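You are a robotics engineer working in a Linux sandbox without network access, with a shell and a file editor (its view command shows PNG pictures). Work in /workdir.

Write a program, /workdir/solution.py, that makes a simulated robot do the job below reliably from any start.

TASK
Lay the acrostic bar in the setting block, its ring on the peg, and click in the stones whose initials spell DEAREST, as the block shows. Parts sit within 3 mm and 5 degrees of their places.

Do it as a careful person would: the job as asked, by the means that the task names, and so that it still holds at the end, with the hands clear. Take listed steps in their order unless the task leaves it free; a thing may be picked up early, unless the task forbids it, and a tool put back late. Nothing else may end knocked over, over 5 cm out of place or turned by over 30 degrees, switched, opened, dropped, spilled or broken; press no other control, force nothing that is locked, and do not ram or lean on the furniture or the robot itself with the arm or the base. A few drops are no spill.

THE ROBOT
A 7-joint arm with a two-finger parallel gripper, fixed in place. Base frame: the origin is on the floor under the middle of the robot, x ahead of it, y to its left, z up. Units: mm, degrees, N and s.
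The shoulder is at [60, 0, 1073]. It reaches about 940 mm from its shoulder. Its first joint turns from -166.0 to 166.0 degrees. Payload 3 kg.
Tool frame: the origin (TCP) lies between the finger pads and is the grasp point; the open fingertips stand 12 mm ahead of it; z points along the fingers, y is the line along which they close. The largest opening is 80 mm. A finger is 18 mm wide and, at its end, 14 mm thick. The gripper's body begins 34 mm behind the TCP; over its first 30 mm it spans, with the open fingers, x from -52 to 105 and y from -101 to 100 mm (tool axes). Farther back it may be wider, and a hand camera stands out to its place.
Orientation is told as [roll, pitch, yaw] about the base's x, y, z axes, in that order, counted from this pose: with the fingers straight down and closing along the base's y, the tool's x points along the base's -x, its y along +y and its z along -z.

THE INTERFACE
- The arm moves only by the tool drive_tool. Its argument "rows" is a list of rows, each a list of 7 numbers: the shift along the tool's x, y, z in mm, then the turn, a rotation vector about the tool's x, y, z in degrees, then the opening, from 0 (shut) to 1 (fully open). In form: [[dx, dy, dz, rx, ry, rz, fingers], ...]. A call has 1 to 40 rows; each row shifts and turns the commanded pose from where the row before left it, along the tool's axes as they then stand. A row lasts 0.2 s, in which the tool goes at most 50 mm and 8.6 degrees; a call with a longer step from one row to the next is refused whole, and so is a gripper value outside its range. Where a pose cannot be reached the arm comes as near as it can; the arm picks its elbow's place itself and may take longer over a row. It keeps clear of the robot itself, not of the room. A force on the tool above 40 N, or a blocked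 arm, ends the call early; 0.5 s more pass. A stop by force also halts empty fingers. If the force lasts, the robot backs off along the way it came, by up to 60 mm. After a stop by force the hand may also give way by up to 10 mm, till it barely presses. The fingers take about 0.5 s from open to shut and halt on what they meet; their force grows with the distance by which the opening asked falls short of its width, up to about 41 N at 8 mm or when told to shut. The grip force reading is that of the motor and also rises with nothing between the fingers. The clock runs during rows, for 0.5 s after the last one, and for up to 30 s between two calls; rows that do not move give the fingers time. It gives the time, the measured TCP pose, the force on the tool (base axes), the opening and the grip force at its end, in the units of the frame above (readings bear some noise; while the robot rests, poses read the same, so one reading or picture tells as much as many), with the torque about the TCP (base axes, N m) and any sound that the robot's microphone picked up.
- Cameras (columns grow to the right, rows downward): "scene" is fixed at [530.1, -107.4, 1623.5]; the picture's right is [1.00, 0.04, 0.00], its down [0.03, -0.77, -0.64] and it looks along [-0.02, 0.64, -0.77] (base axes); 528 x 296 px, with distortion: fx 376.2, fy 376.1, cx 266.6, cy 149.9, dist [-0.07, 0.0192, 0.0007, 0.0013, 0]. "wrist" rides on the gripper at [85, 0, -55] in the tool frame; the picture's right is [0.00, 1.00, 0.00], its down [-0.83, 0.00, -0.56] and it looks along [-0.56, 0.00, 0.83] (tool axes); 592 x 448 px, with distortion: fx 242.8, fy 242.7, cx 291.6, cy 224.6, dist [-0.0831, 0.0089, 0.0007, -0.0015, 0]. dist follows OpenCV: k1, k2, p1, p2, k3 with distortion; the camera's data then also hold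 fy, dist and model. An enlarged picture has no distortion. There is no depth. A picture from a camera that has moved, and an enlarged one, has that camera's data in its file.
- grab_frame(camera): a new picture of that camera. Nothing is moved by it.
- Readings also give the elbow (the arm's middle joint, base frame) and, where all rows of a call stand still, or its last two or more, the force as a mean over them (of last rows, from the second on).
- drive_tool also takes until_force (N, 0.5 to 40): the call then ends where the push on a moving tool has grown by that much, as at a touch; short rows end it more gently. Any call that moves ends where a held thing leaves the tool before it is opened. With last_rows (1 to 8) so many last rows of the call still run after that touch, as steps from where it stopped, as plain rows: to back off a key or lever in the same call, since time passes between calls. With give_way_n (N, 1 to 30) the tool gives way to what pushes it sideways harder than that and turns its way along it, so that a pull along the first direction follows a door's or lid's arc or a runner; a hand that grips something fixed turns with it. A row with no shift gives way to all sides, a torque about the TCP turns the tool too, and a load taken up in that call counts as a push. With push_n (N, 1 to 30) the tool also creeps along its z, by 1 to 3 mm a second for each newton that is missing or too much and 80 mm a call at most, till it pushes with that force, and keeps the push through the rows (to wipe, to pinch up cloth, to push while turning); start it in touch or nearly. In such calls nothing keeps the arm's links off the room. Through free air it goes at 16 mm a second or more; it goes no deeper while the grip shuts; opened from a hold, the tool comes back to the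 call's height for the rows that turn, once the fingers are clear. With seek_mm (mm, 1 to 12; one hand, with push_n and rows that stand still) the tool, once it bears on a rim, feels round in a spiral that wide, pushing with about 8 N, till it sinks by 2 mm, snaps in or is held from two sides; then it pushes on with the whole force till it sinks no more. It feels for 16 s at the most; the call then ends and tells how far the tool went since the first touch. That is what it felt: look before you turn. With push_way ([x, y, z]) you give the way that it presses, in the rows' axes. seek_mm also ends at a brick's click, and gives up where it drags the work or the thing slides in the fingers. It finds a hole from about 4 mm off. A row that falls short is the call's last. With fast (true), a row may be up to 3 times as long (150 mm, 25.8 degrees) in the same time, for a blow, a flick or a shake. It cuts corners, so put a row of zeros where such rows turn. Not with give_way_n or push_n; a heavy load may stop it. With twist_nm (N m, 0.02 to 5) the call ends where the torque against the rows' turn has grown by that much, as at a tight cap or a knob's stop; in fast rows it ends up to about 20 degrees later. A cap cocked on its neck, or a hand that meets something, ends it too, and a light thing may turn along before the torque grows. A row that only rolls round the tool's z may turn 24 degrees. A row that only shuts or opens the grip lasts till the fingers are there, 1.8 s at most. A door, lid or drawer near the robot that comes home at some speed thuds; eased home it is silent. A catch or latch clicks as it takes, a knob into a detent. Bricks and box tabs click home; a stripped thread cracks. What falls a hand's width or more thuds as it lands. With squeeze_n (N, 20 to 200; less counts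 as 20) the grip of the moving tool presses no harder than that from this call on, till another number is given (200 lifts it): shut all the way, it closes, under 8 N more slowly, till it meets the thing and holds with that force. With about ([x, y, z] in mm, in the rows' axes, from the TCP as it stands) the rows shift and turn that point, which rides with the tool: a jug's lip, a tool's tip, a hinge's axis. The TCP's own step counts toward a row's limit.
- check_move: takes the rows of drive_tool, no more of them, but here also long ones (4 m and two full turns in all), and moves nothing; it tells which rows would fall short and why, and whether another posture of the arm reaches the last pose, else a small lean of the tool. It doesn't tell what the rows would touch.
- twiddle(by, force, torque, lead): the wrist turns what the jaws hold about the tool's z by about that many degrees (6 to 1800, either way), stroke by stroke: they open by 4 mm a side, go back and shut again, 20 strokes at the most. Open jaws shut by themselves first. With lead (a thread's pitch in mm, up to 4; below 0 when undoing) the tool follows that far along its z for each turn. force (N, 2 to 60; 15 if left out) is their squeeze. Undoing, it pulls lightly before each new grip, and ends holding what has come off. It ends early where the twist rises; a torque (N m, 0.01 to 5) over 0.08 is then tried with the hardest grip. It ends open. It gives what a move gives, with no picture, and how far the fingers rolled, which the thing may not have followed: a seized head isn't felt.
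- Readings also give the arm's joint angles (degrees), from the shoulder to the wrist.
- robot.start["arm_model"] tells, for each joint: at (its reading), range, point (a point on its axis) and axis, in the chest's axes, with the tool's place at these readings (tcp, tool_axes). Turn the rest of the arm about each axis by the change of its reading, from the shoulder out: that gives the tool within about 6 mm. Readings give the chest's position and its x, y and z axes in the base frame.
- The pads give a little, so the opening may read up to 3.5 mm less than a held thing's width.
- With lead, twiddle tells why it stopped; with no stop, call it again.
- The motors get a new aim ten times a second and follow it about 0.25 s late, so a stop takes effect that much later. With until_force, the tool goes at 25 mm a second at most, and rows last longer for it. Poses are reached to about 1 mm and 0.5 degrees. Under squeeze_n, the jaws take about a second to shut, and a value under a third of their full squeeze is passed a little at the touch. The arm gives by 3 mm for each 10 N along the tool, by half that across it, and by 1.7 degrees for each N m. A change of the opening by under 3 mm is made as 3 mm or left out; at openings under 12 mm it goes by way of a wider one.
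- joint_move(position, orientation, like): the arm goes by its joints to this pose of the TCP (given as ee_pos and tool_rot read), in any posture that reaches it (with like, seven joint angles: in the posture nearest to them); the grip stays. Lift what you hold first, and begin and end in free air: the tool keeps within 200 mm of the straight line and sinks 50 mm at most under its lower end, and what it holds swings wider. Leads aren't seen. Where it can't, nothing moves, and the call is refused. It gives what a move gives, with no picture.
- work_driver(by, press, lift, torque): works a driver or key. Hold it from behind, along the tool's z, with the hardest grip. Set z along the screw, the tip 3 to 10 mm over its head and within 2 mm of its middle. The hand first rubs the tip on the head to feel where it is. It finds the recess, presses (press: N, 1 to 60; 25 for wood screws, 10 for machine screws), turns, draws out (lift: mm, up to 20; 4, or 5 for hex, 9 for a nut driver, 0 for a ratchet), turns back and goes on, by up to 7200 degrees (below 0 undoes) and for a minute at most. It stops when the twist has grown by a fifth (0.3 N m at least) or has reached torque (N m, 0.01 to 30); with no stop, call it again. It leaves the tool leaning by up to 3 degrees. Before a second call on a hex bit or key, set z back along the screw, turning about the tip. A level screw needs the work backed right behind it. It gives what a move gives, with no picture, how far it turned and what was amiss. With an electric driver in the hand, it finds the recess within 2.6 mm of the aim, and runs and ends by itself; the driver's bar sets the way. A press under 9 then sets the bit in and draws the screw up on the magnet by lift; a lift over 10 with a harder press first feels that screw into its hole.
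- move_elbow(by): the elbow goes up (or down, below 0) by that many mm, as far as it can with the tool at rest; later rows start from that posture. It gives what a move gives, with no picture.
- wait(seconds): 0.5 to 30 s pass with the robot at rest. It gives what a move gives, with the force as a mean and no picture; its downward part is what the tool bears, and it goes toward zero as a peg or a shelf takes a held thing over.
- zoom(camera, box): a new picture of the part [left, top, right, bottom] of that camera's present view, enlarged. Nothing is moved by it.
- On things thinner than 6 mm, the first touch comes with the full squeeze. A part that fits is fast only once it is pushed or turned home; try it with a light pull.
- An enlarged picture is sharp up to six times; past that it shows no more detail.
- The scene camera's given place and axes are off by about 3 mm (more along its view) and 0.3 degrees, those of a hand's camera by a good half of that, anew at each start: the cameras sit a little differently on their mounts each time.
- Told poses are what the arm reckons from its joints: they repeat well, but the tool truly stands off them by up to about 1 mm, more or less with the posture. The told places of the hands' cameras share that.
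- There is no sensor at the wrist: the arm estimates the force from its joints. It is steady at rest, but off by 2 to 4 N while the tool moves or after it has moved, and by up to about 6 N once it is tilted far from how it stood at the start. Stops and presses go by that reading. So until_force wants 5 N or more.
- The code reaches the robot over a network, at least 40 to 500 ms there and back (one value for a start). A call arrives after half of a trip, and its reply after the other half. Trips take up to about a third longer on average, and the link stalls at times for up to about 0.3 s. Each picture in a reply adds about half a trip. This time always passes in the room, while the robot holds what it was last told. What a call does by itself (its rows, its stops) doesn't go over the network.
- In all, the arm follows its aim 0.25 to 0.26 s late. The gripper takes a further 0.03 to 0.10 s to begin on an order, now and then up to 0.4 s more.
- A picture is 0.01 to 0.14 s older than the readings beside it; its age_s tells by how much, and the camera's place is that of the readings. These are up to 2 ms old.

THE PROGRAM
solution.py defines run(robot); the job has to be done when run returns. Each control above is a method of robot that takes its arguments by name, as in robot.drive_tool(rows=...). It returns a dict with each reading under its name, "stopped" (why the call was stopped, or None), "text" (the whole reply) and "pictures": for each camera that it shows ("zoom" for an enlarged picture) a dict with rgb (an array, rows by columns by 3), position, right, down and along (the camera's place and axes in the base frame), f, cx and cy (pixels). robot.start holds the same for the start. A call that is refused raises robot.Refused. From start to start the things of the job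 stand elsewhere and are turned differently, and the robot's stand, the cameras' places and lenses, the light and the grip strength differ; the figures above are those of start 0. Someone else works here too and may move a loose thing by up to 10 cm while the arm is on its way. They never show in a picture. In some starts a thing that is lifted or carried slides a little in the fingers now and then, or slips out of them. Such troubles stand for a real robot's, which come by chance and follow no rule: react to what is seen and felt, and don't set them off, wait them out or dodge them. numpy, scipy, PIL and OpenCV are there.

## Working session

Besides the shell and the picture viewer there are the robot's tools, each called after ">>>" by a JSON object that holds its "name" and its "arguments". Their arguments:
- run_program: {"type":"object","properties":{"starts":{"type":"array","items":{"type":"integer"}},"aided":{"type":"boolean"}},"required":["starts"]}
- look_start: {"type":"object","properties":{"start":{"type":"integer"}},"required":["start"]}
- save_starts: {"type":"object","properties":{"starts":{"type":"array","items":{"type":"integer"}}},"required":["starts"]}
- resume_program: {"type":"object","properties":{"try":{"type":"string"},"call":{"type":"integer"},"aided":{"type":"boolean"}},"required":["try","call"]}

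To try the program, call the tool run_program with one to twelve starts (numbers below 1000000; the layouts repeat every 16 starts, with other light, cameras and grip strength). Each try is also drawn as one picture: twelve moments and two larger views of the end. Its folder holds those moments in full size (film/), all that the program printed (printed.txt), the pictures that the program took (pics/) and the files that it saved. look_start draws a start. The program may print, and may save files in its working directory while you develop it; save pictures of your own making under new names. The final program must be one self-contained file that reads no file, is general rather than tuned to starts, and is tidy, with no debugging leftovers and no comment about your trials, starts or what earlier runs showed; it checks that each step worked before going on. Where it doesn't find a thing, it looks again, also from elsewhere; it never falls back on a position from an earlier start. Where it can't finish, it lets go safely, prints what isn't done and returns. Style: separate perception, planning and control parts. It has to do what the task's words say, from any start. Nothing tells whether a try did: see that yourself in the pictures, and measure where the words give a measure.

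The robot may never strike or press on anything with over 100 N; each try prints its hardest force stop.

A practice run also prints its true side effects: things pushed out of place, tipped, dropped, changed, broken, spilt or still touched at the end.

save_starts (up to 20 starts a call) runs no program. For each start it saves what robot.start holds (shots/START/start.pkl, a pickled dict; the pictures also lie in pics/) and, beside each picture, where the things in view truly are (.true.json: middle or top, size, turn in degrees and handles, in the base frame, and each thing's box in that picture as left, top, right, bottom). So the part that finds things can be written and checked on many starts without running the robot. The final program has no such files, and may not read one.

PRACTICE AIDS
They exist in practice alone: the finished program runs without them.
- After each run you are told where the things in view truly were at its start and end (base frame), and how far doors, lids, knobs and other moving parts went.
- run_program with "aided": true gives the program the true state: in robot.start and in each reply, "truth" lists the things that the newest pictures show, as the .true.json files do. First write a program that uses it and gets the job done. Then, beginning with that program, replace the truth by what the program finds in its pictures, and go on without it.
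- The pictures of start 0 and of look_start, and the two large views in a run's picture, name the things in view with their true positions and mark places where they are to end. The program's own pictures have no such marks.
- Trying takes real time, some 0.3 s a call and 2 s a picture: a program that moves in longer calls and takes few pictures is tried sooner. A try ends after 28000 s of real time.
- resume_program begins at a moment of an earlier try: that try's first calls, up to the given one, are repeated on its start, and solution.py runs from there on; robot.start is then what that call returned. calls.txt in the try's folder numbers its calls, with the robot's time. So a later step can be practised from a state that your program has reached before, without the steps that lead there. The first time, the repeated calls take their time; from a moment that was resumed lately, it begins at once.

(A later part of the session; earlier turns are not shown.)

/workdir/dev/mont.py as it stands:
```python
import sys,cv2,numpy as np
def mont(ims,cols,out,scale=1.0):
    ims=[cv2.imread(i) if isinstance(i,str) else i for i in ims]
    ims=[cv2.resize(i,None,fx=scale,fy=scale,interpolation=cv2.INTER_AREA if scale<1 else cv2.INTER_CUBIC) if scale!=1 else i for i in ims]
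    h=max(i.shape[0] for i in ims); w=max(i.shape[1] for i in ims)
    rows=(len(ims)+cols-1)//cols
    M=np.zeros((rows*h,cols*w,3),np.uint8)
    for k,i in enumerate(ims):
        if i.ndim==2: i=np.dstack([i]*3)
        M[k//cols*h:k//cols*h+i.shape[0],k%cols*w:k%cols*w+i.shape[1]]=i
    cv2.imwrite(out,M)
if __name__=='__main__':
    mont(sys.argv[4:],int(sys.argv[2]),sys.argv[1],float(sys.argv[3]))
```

```bash
cd /workdir; D=$(ls -d runs/* | tail -1); cat $D/out.txt; ls $D/pics/*.png | xargs -n1 basename | tr '\n' ' '
```

```text
go [450 450 950] 135.0 0.0 d=514 -> [450.4, 450.1, 950.9] [0.1, -0.3, 135.3] None w 79.9 0.1 F [0.8, 0.9, 0.9] t 4.0 q4 115.8 []
go [450 450 950] 195.0 0.0 d=514 -> [449.9, 449.7, 949.6] [0.2, 0.1, -165.2] None w 79.9 0.0 F [-0.4, 0.9, 0.5] t 7.2 q4 115.9 []
[0.5, 0, 0] -> [449.9, 449.8, 949.7] [0.2, 0.1, -165.5] None w 79.9 0.1 F [-0.3, 0.9, 0.8] t 8.9 q4 115.9 []
[0.5, 0, 0] -> [451.6, 450.4, 949.8] [0.2, 0.1, -165.5] None w 79.9 0.0 F [-0.9, 1.3, 0.2] t 9.9 q4 115.6 []
[0.5, 0, 0] -> [451.5, 450.4, 949.8] [0.2, 0.1, -165.5] None w 79.9 0.0 F [-0.9, 1.2, 0.2] t 10.8 q4 115.6 []
[0, 0, 0] -> [451.5, 450.5, 949.8] [0.2, 0.1, -165.5] None w 79.9 0.2 F [-0.8, 1.4, 0.1] t 11.8 q4 115.6 ['mean force: [-0.79, 1.31, 0.1]']
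[0, 1, 0] -> [452.1, 449.1, 949.9] [0.2, 0.1, -165.5] None w 79.9 0.0 F [-0.5, 1.4, 0.4] t 12.8 q4 115.7 []
[0, 1, 0] -> [452.0, 448.4, 949.6] [0.2, 0.1, -165.5] None w 79.9 0.1 F [0.2, 1.1, 0.5] t 13.7 q4 115.9 []
[0, -1, 0] -> [452.4, 449.4, 949.7] [0.2, 0.1, -165.5] None w 79.9 0.0 F [0.0, 0.6, 0.6] t 14.7 q4 115.7 []
[0, 0, 1] -> [452.0, 449.3, 948.6] [0.2, 0.1, -165.5] None w 79.9 0.1 F [-0.3, 1.0, 0.4] t 15.6 q4 115.7 []
[0, 0, 1] -> [451.9, 449.3, 947.6] [0.2, 0.1, -165.5] None w 79.9 0.1 F [0.4, 0.8, 1.0] t 16.6 q4 115.8 []
[0, 0, -1] -> [452.0, 449.4, 948.9] [0.2, 0.1, -165.5] None w 79.9 0.1 F [-0.1, 1.3, 1.4] t 17.6 q4 115.7 []
[0, 0, 0] -> [451.9, 449.4, 948.8] [0.2, 0.1, -165.5] None w 79.9 0.0 F [0.1, 1.2, 1.5] t 18.5 q4 115.7 ['mean force: [-0.09, 1.28, 1.37]']
go [520.3 520.3 836.9] 225.0 34.0 d=519 -> [520.5, 520.9, 837.3] [0.1, 33.9, -134.8] None w 79.9 0.1 F [0.7, -1.0, 2.4] t 20.4 q4 111.7 []
go [469.3 475.3 830.9] 225.0 34.0 d=455 -> [469.6, 475.2, 830.3] [0.0, 34.1, -134.9] None w 79.9 0.0 F [-0.7, 1.3, 0.8] t 22.9 q4 125.8 []
go [555.4 555.4 865.6] 225.0 0.0 d=656 -> [554.2, 555.2, 865.2] [-0.2, 0.2, -135.1] None w 79.9 0.0 F [-1.0, 1.3, 0.9] t 25.9 q4 75.3 []
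go [504.4 510.4 859.6] 225.0 0.0 d=589 -> [505.2, 509.4, 859.7] [0.3, 0.1, -135.1] None w 79.9 0.1 F [0.3, 2.0, 1.7] t 28.3 q4 96.6 []
go [519.7 548.  852.2] 180.0 25.0 d=579 -> [520.6, 548.7, 852.7] [0.1, 24.7, 179.9] None w 79.9 0.0 F [-0.7, 0.9, 1.1] t 31.7 q4 97.4 []
go [468.7 503.  846.2] 180.0 25.0 d=514 -> [468.6, 502.6, 845.8] [-0.3, 25.4, 180.0] None w 79.9 0.0 F [0.9, 0.3, 2.1] t 34.1 q4 113.5 []
go [555.4 540.6 865.6] 135.0 0.0 d=645 -> [555.2, 540.4, 864.6] [0.4, -0.4, 134.8] None w 79.9 0.2 F [-0.5, 0.6, 2.9] t 37.4 q4 79.0 []
go [504.4 495.6 859.6] 135.0 0.0 d=578 -> [504.7, 495.7, 859.8] [-0.1, 0.1, 135.0] None w 79.9 0.1 F [0.4, 1.5, -0.5] t 39.9 q4 100.2 []
go [540.6 540.6 865.6] 45.0 0.0 d=635 -> [540.2, 541.0, 865.6] [-0.1, 0.2, 45.2] None w 79.9 0.0 F [0.2, 1.5, 0.9] t 44.3 q4 82.6 []
go [489.6 495.6 859.6] 45.0 0.0 d=568 -> [489.4, 495.4, 860.1] [-0.1, -0.1, 45.3] None w 79.9 0.0 F [1.0, 1.2, 0.0] t 46.9 q4 102.9 []
go [566.5 394.5 828.8] 45.0 0.0 d=555 -> [566.3, 394.2, 828.6] [0.0, 0.0, 45.0] None w 79.9 0.1 F [0.5, 1.9, 1.4] t 49.4 q4 106.0 []
go [557.5 394.5 828.8] 135.0 0.0 d=548 -> [557.8, 394.7, 828.3] [-0.4, 0.1, 134.9] None w 79.9 0.1 F [-0.3, 1.5, 0.8] t 52.9 q4 108.1 []
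go [557.5 385.5 828.8] 225.0 0.0 d=543 -> [557.6, 385.1, 828.0] [0.0, -0.1, -134.8] None w 79.9 0.0 F [0.5, 1.3, 1.7] t 56.5 q4 108.6 []
go [534.2 362.2 814.9] 225.0 34.0 d=431 -> [534.1, 362.7, 815.5] [-0.3, 33.8, -135.5] None w 79.9 0.0 F [-0.1, -0.3, 0.4] t 58.6 q4 131.8 []
go [339.3 565.3 825.9] 225.0 34.0 d=462 -> [338.9, 564.6, 825.3] [0.2, 33.8, -134.9] None w 79.9 0.2 F [0.2, -0.8, 1.0] t 61.2 q4 127.3 []
go [366.5 592.5 838.1] 225.0 0.0 d=580 -> [366.6, 592.1, 837.9] [0.0, 0.3, -134.8] None w 79.9 0.1 F [-0.9, 1.8, 1.0] t 63.3 q4 100.0 []
go [392.1 618.1 806.4] 225.0 -10.0 d=651 -> [392.0, 618.5, 806.5] [0.1, -10.4, -135.3] None w 79.9 0.0 F [0.5, 0.9, 1.1] t 64.8 q4 76.5 []
000_scene.png 000_wrist.png 002_zoom.png 003_zoom.png 006_zoom.png 007_zoom.png 022_zoom.png 023_zoom.png 024_zoom.png 026_zoom.png 027_zoom.png 029_zoom.png 031_zoom.png 032_zoom.png 033_zoom.png 035_zoom.png 037_zoom.png 038_zoom.png 040_zoom.png 041_zoom.png 042_zoom.png 045_zoom.png 046_zoom.png 047_zoom.png 049_zoom.png 050_zoom.png 051_zoom.png 054_zoom.png 055_zoom.png 056_zoom.png 058_zoom.png 059_zoom.png 061_zoom.png 063_zoom.png 064_zoom.png 065_zoom.png 067_zoom.png 070_zoom.png 072_zoom.png 075_zoom.png 077_zoom.png 079_zoom.png 082_zoom.png 
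```

```bash
cd /workdir; P=runs/005_start15/pics; python3 dev/mont.py tmp/m.png 2 1 $P/002_zoom.png $P/003_zoom.png $P/006_zoom.png $P/007_zoom.png;  python3 dev/mont.py tmp/m2.png 3 0.8 $P/070_zoom.png $P/072_zoom.png $P/075_zoom.png $P/079_zoom.png $P/082_zoom.png $P/077_zoom.png $P/024_zoom.png $P/029_zoom.png $P/051_zoom.png
```

```text
(no output)
```

View /workdir/tmp/m.png

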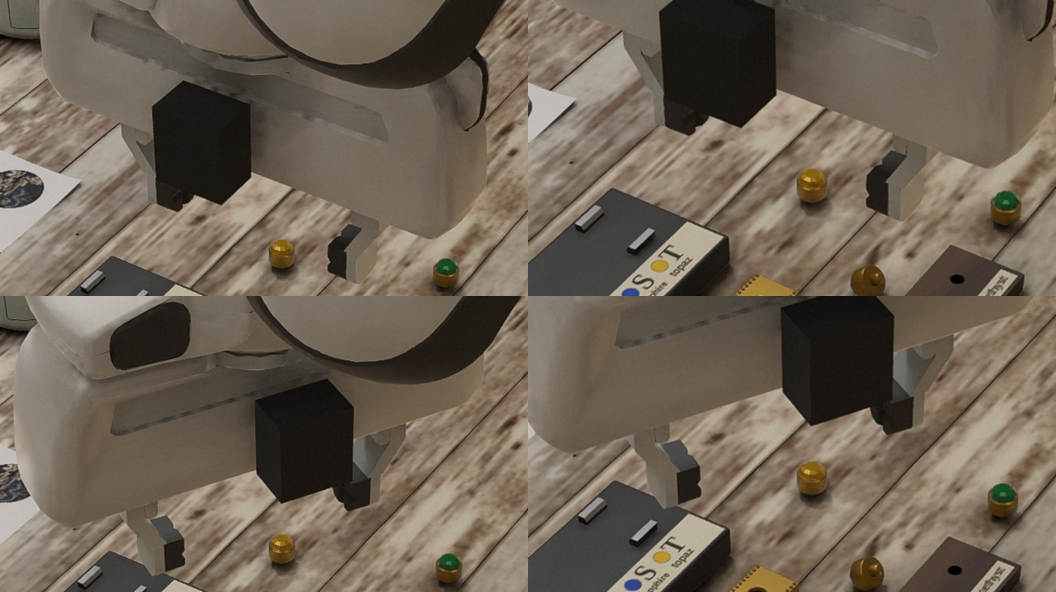

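View /workdir/tmp/m2.png

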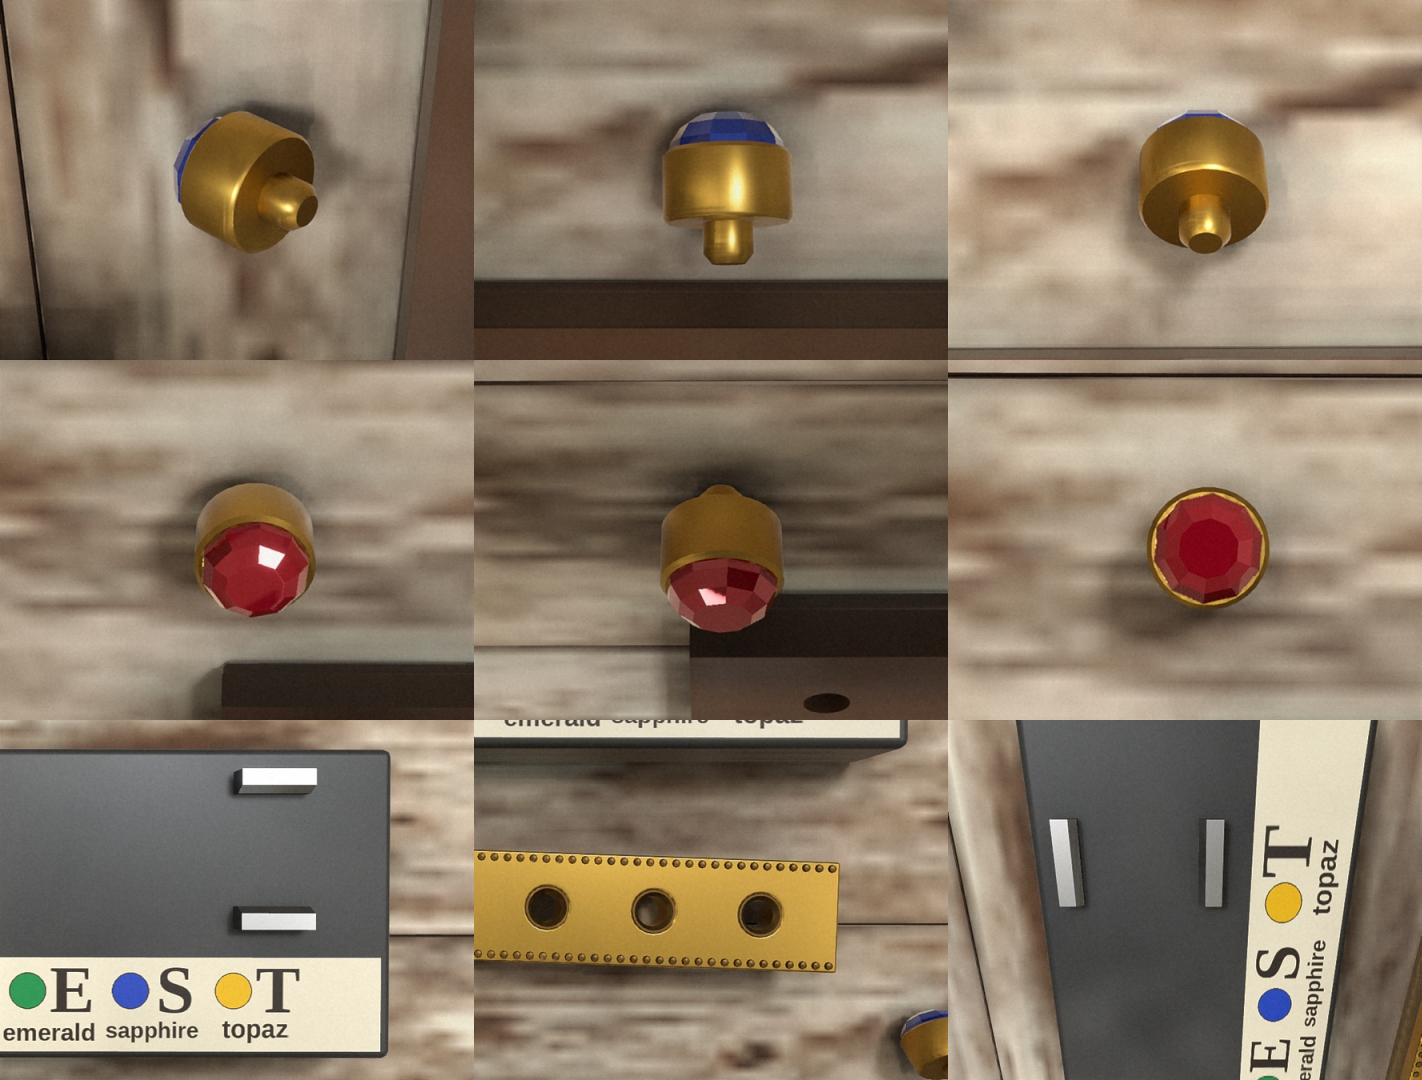

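```bash
cd /workdir; cat > dev/util.py <<'EOF'
import numpy as np, cv2, pickle, math
from scipy.spatial.transform import Rotation as Rot
from scipy.optimize import least_squares
from mont import mont
R0=np.diag([-1.,1.,-1.])
def rot_of(rpy): return Rot.from_euler('xyz',rpy,degrees=True).as_matrix()@R0
def Rz(a): return Rot.from_euler('z',a,degrees=True).as_matrix()
def proj(c,X):
    v=np.asarray(X,float)-c['position']; z=v@c['along']
    x=(v@c['right'])/z; y=(v@c['down'])/z
    if 'dist' in c:
        k1,k2,p1,p2,k3=c['dist']; r=x*x+y*y; g=1+k1*r+k2*r*r+k3*r**3
        x,y=x*g+2*p1*x*y+p2*(r+2*x*x), y*g+p1*(r+2*y*y)+2*p2*x*y
    return np.stack([c['f']*x+c['cx'],c.get('fy',c['f'])*y+c['cy']],-1)
def ray(c,uv):
    uv=np.asarray(uv,float); x=(uv[...,0]-c['cx'])/c['f']; y=(uv[...,1]-c['cy'])/c['f']
    return x[...,None]*c['right']+y[...,None]*c['down']+c['along']
def onplane(c,uv,z):
    d=ray(c,uv); return c['position']+d*((z-c['position'][2])/d[...,2])[...,None]
def ortho(c,o,yaw,z,xr,yr,s):
    xs=np.arange(xr[0],xr[1],1/s); ys=np.arange(yr[1],yr[0],-1/s)
    X,Y=np.meshgrid(xs,ys); R=Rz(yaw)
    Pt=np.stack([X,Y,0*X],-1)@R.T+[o[0],o[1],z]
    uv=proj(c,Pt).astype(np.float32)
    return cv2.remap(c['rgb'],uv[...,0],uv[...,1],cv2.INTER_LINEAR)
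def grid(im,xr,yr,s,st=10):
    im=im.copy()
    for x in range(int(math.ceil(xr[0]/st))*st,int(xr[1]),st):
        u=int(round((x-xr[0])*s)); cv2.line(im,(u,0),(u,8),(0,255,255),1); cv2.putText(im,str(x),(u-10,20),0,0.35,(0,255,255),1)
    for y in range(int(math.ceil(yr[0]/st))*st,int(yr[1]),st):
        u=int(round((yr[1]-y)*s)); cv2.line(im,(0,u),(8,u),(0,255,255),1); cv2.putText(im,str(y),(10,u+4),0,0.35,(0,255,255),1)
    return im
EOF
cat > dev/a1.py <<'EOF'
from util import *
L=pickle.load(open('../runs/005_start15/log.pkl','rb'))
print([ (i,n) for i,(n,r) in enumerate(L)])
c=L[5][1]['pictures']['zoom']; print({k:v for k,v in c.items() if k!='rgb'}, L[5][1].keys(), L[5][1]['text'])
ims=[]
for k in range(5):
    acc=None
    for n,r in L:
        if n.startswith(f'blk{k}'):
            o=ortho(r['pictures']['zoom'],(548,548),-45,776,(-115,115),(-40,40),5)
            acc=o if acc is None else np.where((acc.sum(2)==0)[...,None],o,acc)
    ims.append(grid(acc,(-115,115),(-40,40),5)[:,:,::-1])
mont(ims[:4],1,'../tmp/m.png')
EOF
cd dev; python3 a1.py
```

```text
[(0, 'hand'), (1, 'hand'), (2, 'hand'), (3, 'hand'), (4, 'blk0_-70'), (5, 'blk0_0'), (6, 'blk0_70'), (7, 'bar0_-70'), (8, 'bar0_0'), (9, 'bar0_70'), (10, 'blk1_-70'), (11, 'blk1_0'), (12, 'blk1_70'), (13, 'bar1_-70'), (14, 'bar1_0'), (15, 'bar1_70'), (16, 'blk2_-70'), (17, 'blk2_0'), (18, 'blk2_70'), (19, 'bar2_-70'), (20, 'bar2_0'), (21, 'bar2_70'), (22, 'blk3_-70'), (23, 'blk3_0'), (24, 'blk3_70'), (25, 'bar3_-70'), (26, 'bar3_0'), (27, 'bar3_70'), (28, 'blk4_-70'), (29, 'blk4_0'), (30, 'blk4_70'), (31, 'bar4_-70'), (32, 'bar4_0'), (33, 'bar4_70'), (34, 'sapph'), (35, 'sapph'), (36, 'sapph'), (37, 'sapph'), (38, 'ruby'), (39, 'ruby'), (40, 'ruby')]
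{'position': array([548.9, 548.9, 930.4]), 'right': array([ 0.7077, -0.7066,  0.0015]), 'down': array([-0.7066, -0.7076,  0.0049]), 'along': array([-0.0024, -0.0045, -1.    ]), 'f': 879.0, 'cx': 295.7, 'cy': 227.5, 'age_s': 0.045} dict_keys(['stopped', 'text', '3.62 times; it has an f, cx and cy of its own', 'truth', 'pictures', 'pose']) 3.62 times; it has an f, cx and cy of its own
```

View /workdir/tmp/m.png

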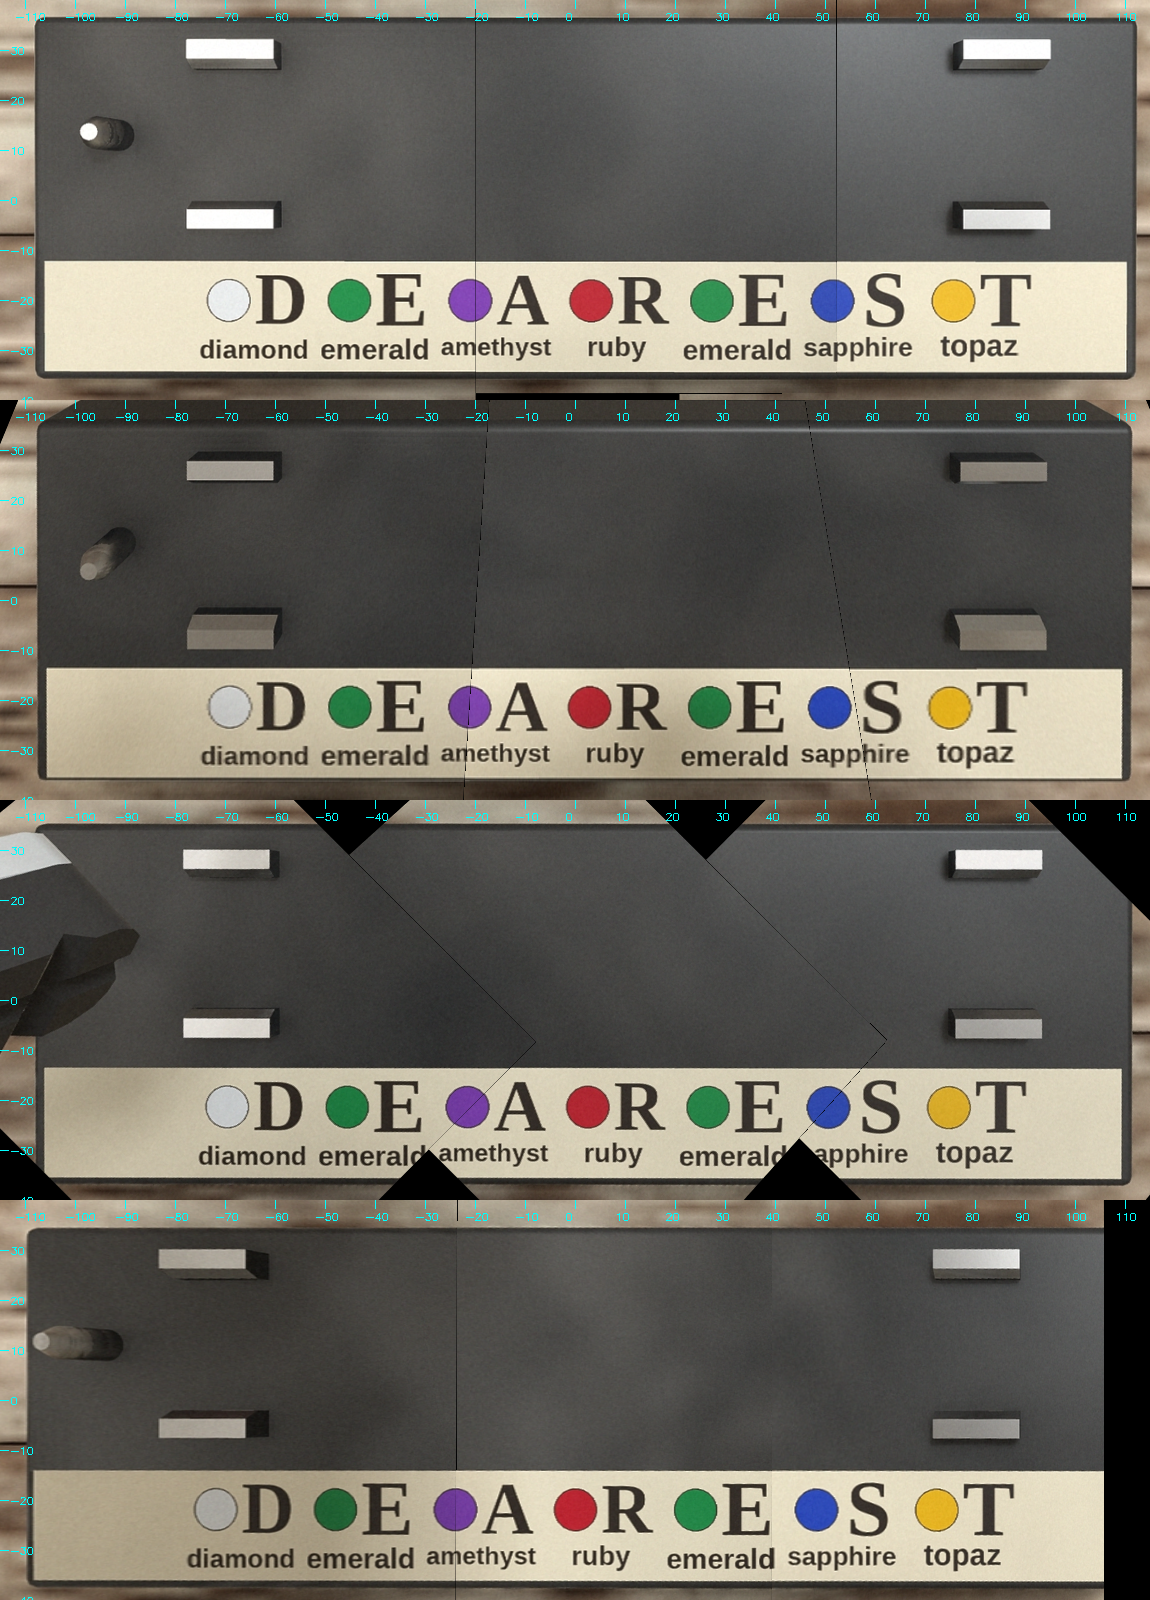

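```bash
cd /workdir/dev; cat > a2.py <<'EOF'
from util import *
import sys
L=pickle.load(open('../runs/005_start15/log.pkl','rb'))
def patch(c,X,half,s):
    g=np.arange(-half*s,half*s+1)/s
    gx,gy=np.meshgrid(g,g)
    Pt=np.stack([gx+X[0],gy+X[1],0*gx+X[2]],-1)
    uv=proj(c,Pt).astype(np.float32)
    H,W=c['rgb'].shape[:2]
    ok=(uv[...,0]>1)&(uv[...,0]<W-2)&(uv[...,1]>1)&(uv[...,1]<H-2)
    return cv2.remap(c['rgb'],uv[...,0],uv[...,1],cv2.INTER_LINEAR,borderMode=cv2.BORDER_REPLICATE).astype(np.float32),ok
def disc(c,X,r,search=5,s=8):
    half=int(r+search+2)
    im,ok=patch(c,X,half,s)
    im=cv2.GaussianBlur(im,(0,0),1.0)
    gx=cv2.Sobel(im,cv2.CV_32F,1,0).sum(2); gy=cv2.Sobel(im,cv2.CV_32F,0,1).sum(2)
    m=np.hypot(gx,gy); w=1/(m+60); gx*=w; gy*=w
    n=int(r*s+5); g=np.arange(-n,n+1); X_,Y_=np.meshgrid(g,g); rr=np.hypot(X_,Y_)+1e-6
    k=np.exp(-0.5*((rr-r*s)/1.5)**2); k/=k.sum()
    sc=cv2.filter2D(gx,-1,(k*X_/rr).astype(np.float32))+cv2.filter2D(gy,-1,(k*Y_/rr).astype(np.float32))
    c0=half*s; q=int(search*s); sub=sc[c0-q:c0+q+1,c0-q:c0+q+1]
    j,i=np.unravel_index(sub.argmax(),sub.shape); ce=np.array([i+c0-q,j+c0-q],float)
    a=np.linspace(0,2*np.pi,64,endpoint=False); d=np.stack([np.cos(a),np.sin(a)],1)
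    g=im.sum(2); rad=r*s
    for it in range(2):
        t=rad+np.arange(-5,5.1,0.25)
        pts=(ce+d[:,None]*t[None,:,None]).astype(np.float32)
        if not cv2.remap(ok.astype(np.uint8),pts[...,0],pts[...,1],cv2.INTER_NEAREST).all(): return None
        pr=np.gradient(cv2.remap(g,pts[...,0],pts[...,1],cv2.INTER_CUBIC),axis=1)
        e=t[pr.argmax(1)]
        A=np.c_[d,np.ones(64)]; w=np.ones(64)
        for _ in range(5):
            x=np.linalg.lstsq(A*w[:,None],e*w,rcond=None)[0]; w=1/np.sqrt(1+((e-A@x)/0.5)**2)
        ce=ce+x[:2]; rad=x[2]
    P=np.array([X[0]+(ce[0]-c0)/s,X[1]+(ce[1]-c0)/s,X[2]])
    return proj(c,P),sub.max(),rad/s,np.median(abs(e-A@x))/s
Rb=Rz(-45); Rbar=Rz(-47)
pts=[np.array([548,548,779.])+Rb@[-70+23.5*i,-21,0] for i in range(7)]+[np.array([497,503,777.])+Rbar@[-60+23*i,0,0] for i in range(7)]
obs=[]
for vi,(n,r) in enumerate(L):
    if n[:3] not in('blk','bar'): continue
    c=r['pictures']['zoom']
    for k,X in enumerate(pts):
        uv=proj(c,X)
        if not(20<uv[0]<572 and 20<uv[1]<428): continue
        o=disc(c,X,4.2 if k<7 else 4.0)
        if o is None or o[1]<0.4 or o[3]>0.12: continue
        obs.append((vi,k,o[0],o[2],o[3]))
print(len(obs),[sum(o[1]==k for o in obs) for k in range(14)])
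def cam(c,x):
    A=np.stack([c['right'],c['down'],c['along']],1); A2=A@Rot.from_rotvec(x[3:6],degrees=True).as_matrix()
    d=dict(c); d['position']=c['position']+A@x[:3]; d['right'],d['down'],d['along']=A2.T; d['f']=c['f']*(1+x[6]/100); return d
def res(x,fs):
    out=[]
    for vi,k,uv,*_ in obs:
        c=cam(L[vi][1]['pictures']['zoom'],x); X=x[7:].reshape(-1,3)[k]
        out+=list((proj(c,X)-uv)/c['f']*np.linalg.norm(X-c['position']))
    return np.r_[out,x[:3]*0.02,x[3:6]*0.2,x[6]*fs]
for fs in (100,0.01):
    x0=np.r_[np.zeros(7),np.ravel(pts)]
    s=least_squares(res,x0,args=(fs,),loss='soft_l1',f_scale=0.2)
    print(np.round(s.x[:7],2),'rms',np.sqrt(np.mean(s.fun[:-7]**2)))
    X=s.x[7:].reshape(-1,3)
    print(np.round((X[:7]-[548,548,0])@Rb,2).T); print(np.round((X[7:]-[497,503,0])@Rbar,2).T)
    e=s.fun[:-7].reshape(-1,2)
    for vi in sorted(set(o[0] for o in obs)):
        m=[i for i,o in enumerate(obs) if o[0]==vi]; print(L[vi][0],np.round(e[m].mean(0),2),end=' ')
    print()
    pickle.dump(s.x,open(f'../tmp/cal{fs}.pkl','wb'))
print(np.mean([o[3] for o in obs if o[1]<7]),np.mean([o[3] for o in obs if o[1]>=7]))
EOF
python3 a2.py
```

```text
59 [0, 9, 5, 5, 5, 6, 5, 2, 4, 3, 3, 6, 3, 3]
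[-2.33 -0.39  4.44 -0.23  0.26 -0.2  -0.  ] rms 0.11660796685470609
[[-69.3  -44.65 -21.59   1.44  24.47  47.57  70.62]
 [-14.72 -19.41 -19.28 -19.22 -19.15 -19.08 -19.02]
 [786.58 778.65 778.73 778.73 778.73 778.69 778.73]]
[[-5.9470e+01 -3.6330e+01 -1.3310e+01  9.8000e+00  3.2810e+01  5.5770e+01
   7.8930e+01]
 [-5.3000e-01 -3.5000e-01 -2.9000e-01 -2.5000e-01 -1.9000e-01 -2.0000e-01
   4.0000e-02]
 [ 7.7709e+02  7.7805e+02  7.7763e+02  7.7765e+02  7.7775e+02  7.7796e+02
   7.7774e+02]]
blk0_-70 [0.01 0.03] blk0_0 [-0.   -0.07] blk0_70 [-0.05 -0.11] bar0_-70 [-0.06  0.08] bar0_0 [-0.01  0.03] bar0_70 [-0.07  0.14] blk1_-70 [0.02 0.06] blk1_0 [0.16 0.05] blk1_70 [0.29 0.02] blk2_-70 [0.09 0.01] blk2_0 [0.09 0.04] blk2_70 [ 0.13 -0.02] bar2_70 [-0.06 -0.22] blk3_-70 [-0.22 -0.04] blk3_0 [-0.16  0.01] blk3_70 [-0.01  0.08] bar3_-70 [-0.13  0.  ] bar3_0 [-0.13  0.15] bar3_70 [-0.  0.] blk4_-70 [ 0.17 -0.18] blk4_0 [ 0.19 -0.1 ] blk4_70 [ 0.17 -0.1 ] bar4_-70 [-0.16  0.03] bar4_0 [-0.08 -0.13] bar4_70 [-0.04  0.03] 
[-2.33 -0.33  5.44 -0.21  0.27 -0.18 -0.68] rms 0.11480839072697827
[[-95.95 -44.66 -21.6    1.44  24.48  47.57  70.6 ]
 [ -5.28 -19.4  -19.28 -19.23 -19.17 -19.1  -19.03]
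 [797.19 778.7  778.74 778.74 778.75 778.72 778.79]]
[[-5.9380e+01 -3.6330e+01 -1.3300e+01  9.8000e+00  3.2810e+01  5.5780e+01
   7.8870e+01]
 [-5.2000e-01 -3.6000e-01 -3.0000e-01 -2.7000e-01 -2.0000e-01 -2.3000e-01
   1.0000e-02]
 [ 7.7727e+02  7.7808e+02  7.7766e+02  7.7767e+02  7.7777e+02  7.7797e+02
   7.7783e+02]]
blk0_-70 [-0.02  0.03] blk0_0 [-0.01 -0.07] blk0_70 [-0.05 -0.11] bar0_-70 [-0.07  0.08] bar0_0 [-0.02  0.03] bar0_70 [-0.06  0.14] blk1_-70 [0.05 0.07] blk1_0 [0.16 0.05] blk1_70 [0.21 0.03] blk2_-70 [ 0.08 -0.  ] blk2_0 [0.09 0.04] blk2_70 [ 0.12 -0.01] bar2_70 [-0.06 -0.22] blk3_-70 [-0.26 -0.05] blk3_0 [-0.18  0.01] blk3_70 [0.01 0.05] bar3_-70 [-0.13  0.  ] bar3_0 [-0.12  0.16] bar3_70 [-0.   -0.03] blk4_-70 [ 0.15 -0.15] blk4_0 [ 0.18 -0.1 ] blk4_70 [ 0.18 -0.08] bar4_-70 [-0.18  0.02] bar4_0 [-0.09 -0.13] bar4_70 [-0.02  0.05] 
4.247118038495732 4.369841427365902
```

```bash
cd /workdir/dev; cat >> util.py <<'EOF'
def cam(c,x):
    A=np.stack([c['right'],c['down'],c['along']],1); A2=A@Rot.from_rotvec(x[3:6],degrees=True).as_matrix()
    d=dict(c); d['position']=c['position']+A@x[:3]; d['right'],d['down'],d['along']=A2.T; return d
EOF
cat > a3.py <<'EOF'
from util import *
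L=pickle.load(open('../runs/005_start15/log.pkl','rb'))
x=pickle.load(open('../tmp/cal100.pkl','rb'))
C={n:cam(r['pictures']['zoom'],x) for n,r in L}
X=x[7:].reshape(-1,3)
o=X[3]; yaw=-45+np.degrees(np.arctan2(0.39,115))
ims=[]
s=10
for n,z,xr,yr in (('blk0_-70',778.7,(-115,-55),(-20,60)),('blk0_70',778.7,(55,115),(-20,60)),):
    ims.append(grid(ortho(C[n],o,yaw,z,xr,yr,s),xr,yr,s,5)[:,:,::-1])
mont(ims,2,'../tmp/m.png')
o2=X[10]; yaw2=-47+0.15
ims=[]
for n,z,xr,yr in (('bar0_-70',777.7,(-110,-50),(-15,15)),('bar0_70',777.7,(35,95),(-15,15)),('bar1_-70',777.7,(-110,-50),(-15,15)),('bar3_-70',777.7,(-110,-50),(-15,15))):
    ims.append(grid(ortho(C[n],o2,yaw2,z,xr,yr,s),xr,yr,s,5)[:,:,::-1])
for n,z,xr,yr in (('blk0_-70',787.7,(-115,-55),(10,55)),('blk1_-70',787.7,(-115,-55),(10,55)),('blk3_-70',787.7,(-115,-55),(10,55)),('blk4_-70',787.7,(-115,-55),(10,55))):
    ims.append(grid(ortho(C[n],o,yaw,z,xr,yr,s),xr,yr,s,5)[:,:,::-1])
mont(ims,2,'../tmp/m2.png')
EOF
python3 a3.py
```

```text
(no output)
```

View /workdir/tmp/m.png

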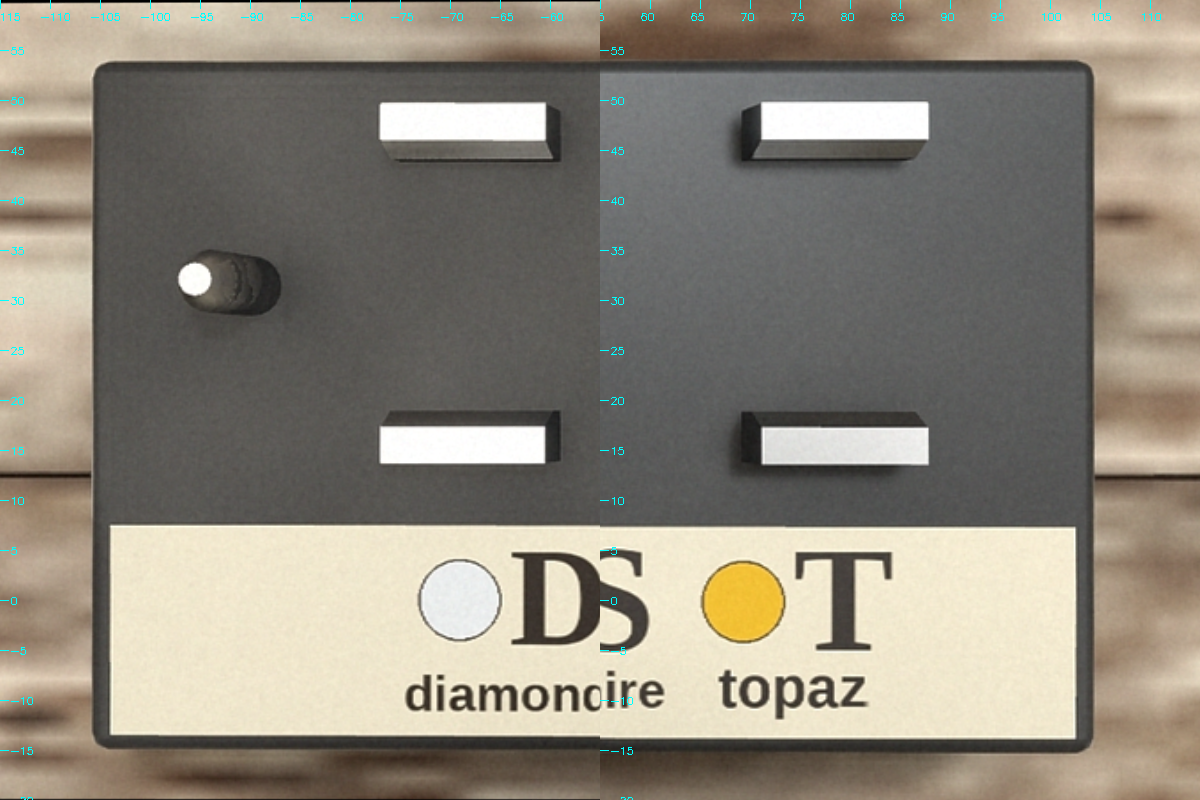

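View /workdir/tmp/m2.png

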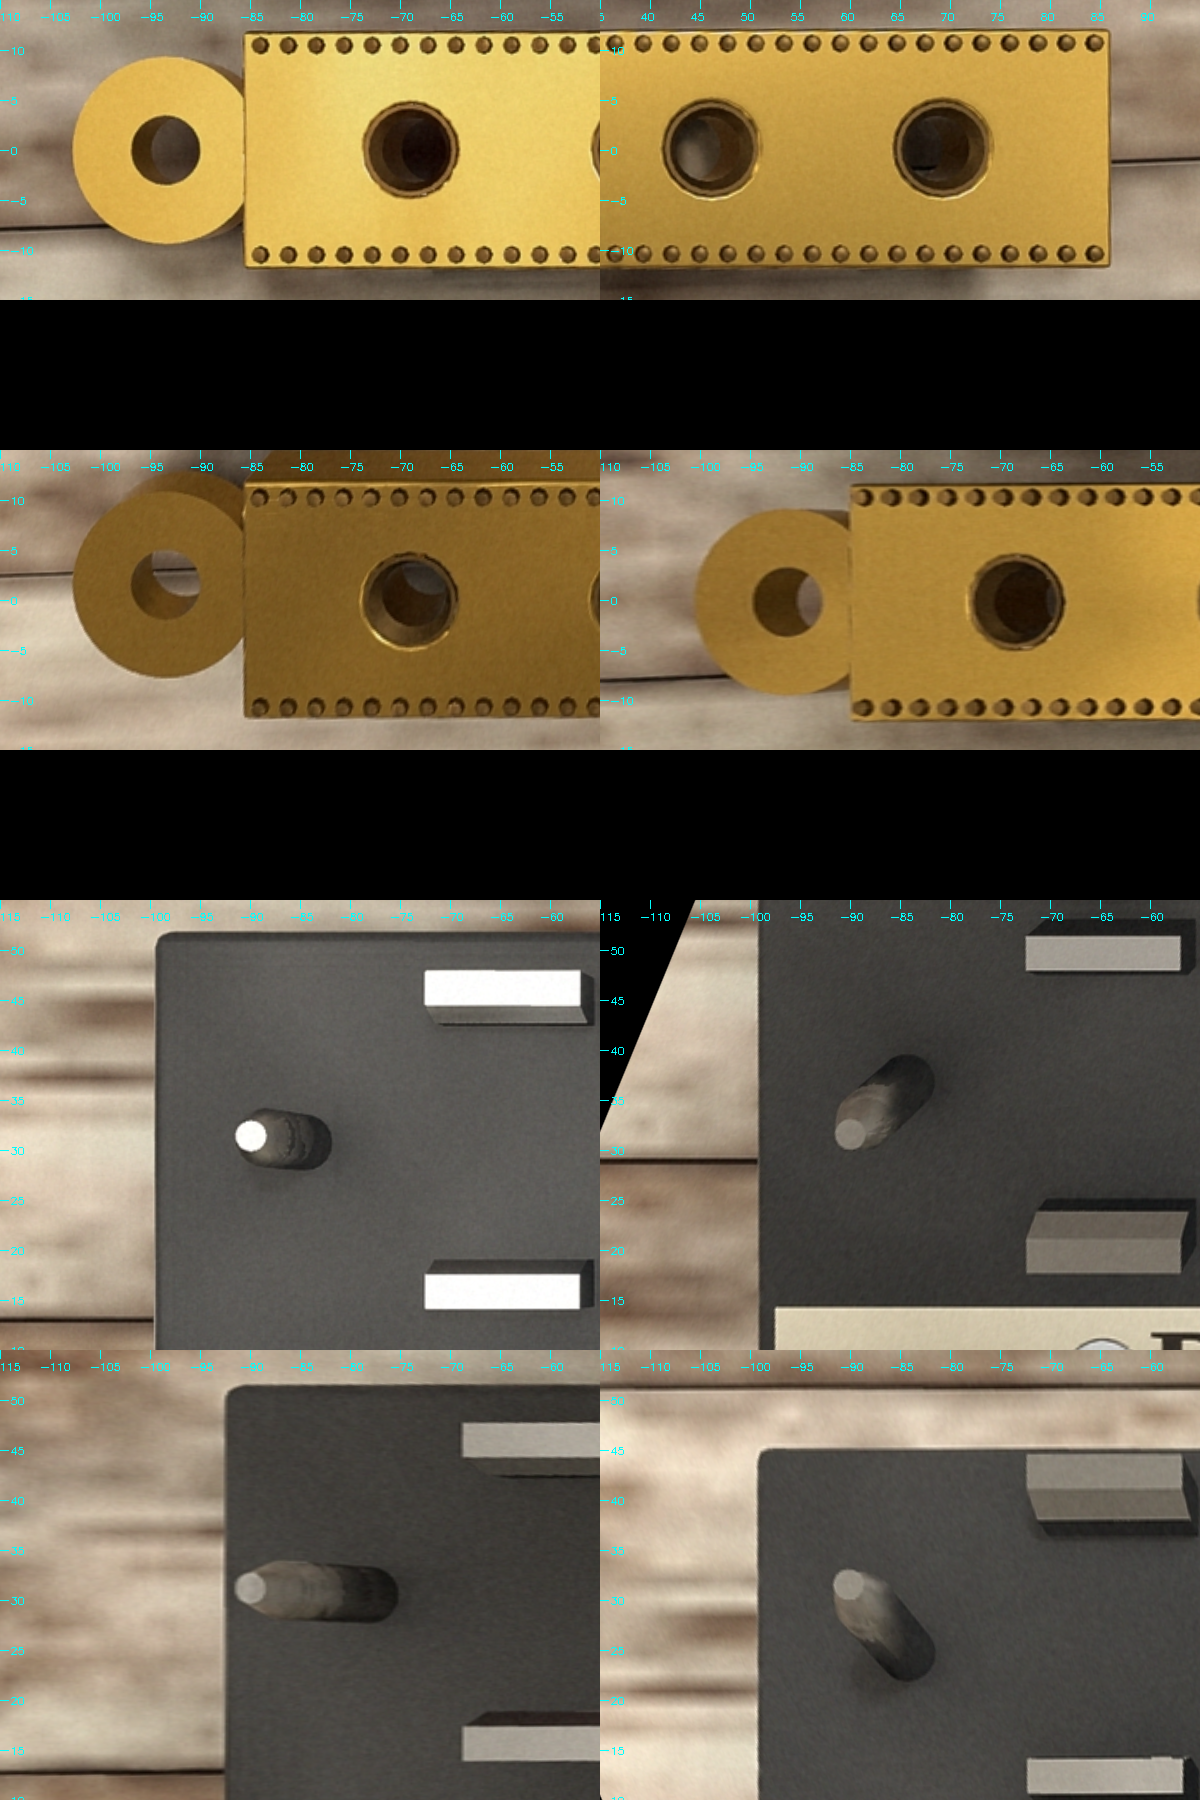

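```bash
cd /workdir/dev; cat > a4.py <<'EOF'
from util import *
L=pickle.load(open('../runs/005_start15/log.pkl','rb'))
x=pickle.load(open('../tmp/cal100.pkl','rb'))
cs=[cam(r['pictures']['zoom'],x) for n,r in L[34:41]]
# rough triangulation of pin tip centre from hand-picked pixels
def tri(cs,uvs):
    A=np.zeros((3,3));b=np.zeros(3)
    for c,uv in zip(cs,uvs):
        d=ray(c,np.array(uv)); d/=np.linalg.norm(d); M=np.eye(3)-np.outer(d,d); A+=M; b+=M@c['position']
    return np.linalg.solve(A,b)
tip=tri([cs[0],cs[2]],[(307/.8,211/.8),((1205-947)/.8,243/.8)]); print(tip)
bot=tri([cs[0],cs[2]],[(273/.8,196/.8),((1204-947)/.8,210/.8)]); print(bot, np.linalg.norm(bot-tip))
ax=(bot-tip)/np.linalg.norm(bot-tip); print(ax,np.degrees(np.arccos(ax[2])))
c=cs[1]
view=tip-c['position']; view/=np.linalg.norm(view); print('angle',np.degrees(np.arccos(view@ax)))
side=np.cross(ax,view); side/=np.linalg.norm(side)
s=30
X,Y=np.meshgrid(np.arange(-10,10,1/s),np.arange(20,-2,-1/s))
uv=proj(c,tip+X[...,None]*side+Y[...,None]*ax).astype(np.float32)
im=cv2.remap(c['rgb'],uv[...,0],uv[...,1],cv2.INTER_CUBIC)
im1=grid(im,(-10,10),(-2,20),s,1)[:,:,::-1]
c=cs[4]
top=onplane(c,np.array([1208-947,547-360])/.8,773.7); print(top)
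im2=grid(ortho(c,top,0,773.7,(-10,10),(-10,10),s),(-10,10),(-10,10),s,1)[:,:,::-1]
mont([im1,im2],2,'../tmp/m.png')
EOF
python3 a4.py
```

```text
[559.04199279 390.25330866 777.35349402]
[561.19444107 389.90940978 772.54293039] 5.281365590644469
[ 0.40755525 -0.06511552 -0.91085602] 155.62391620024738
angle 59.13647456643095
[367.62147818 592.48706789 773.7       ]
```

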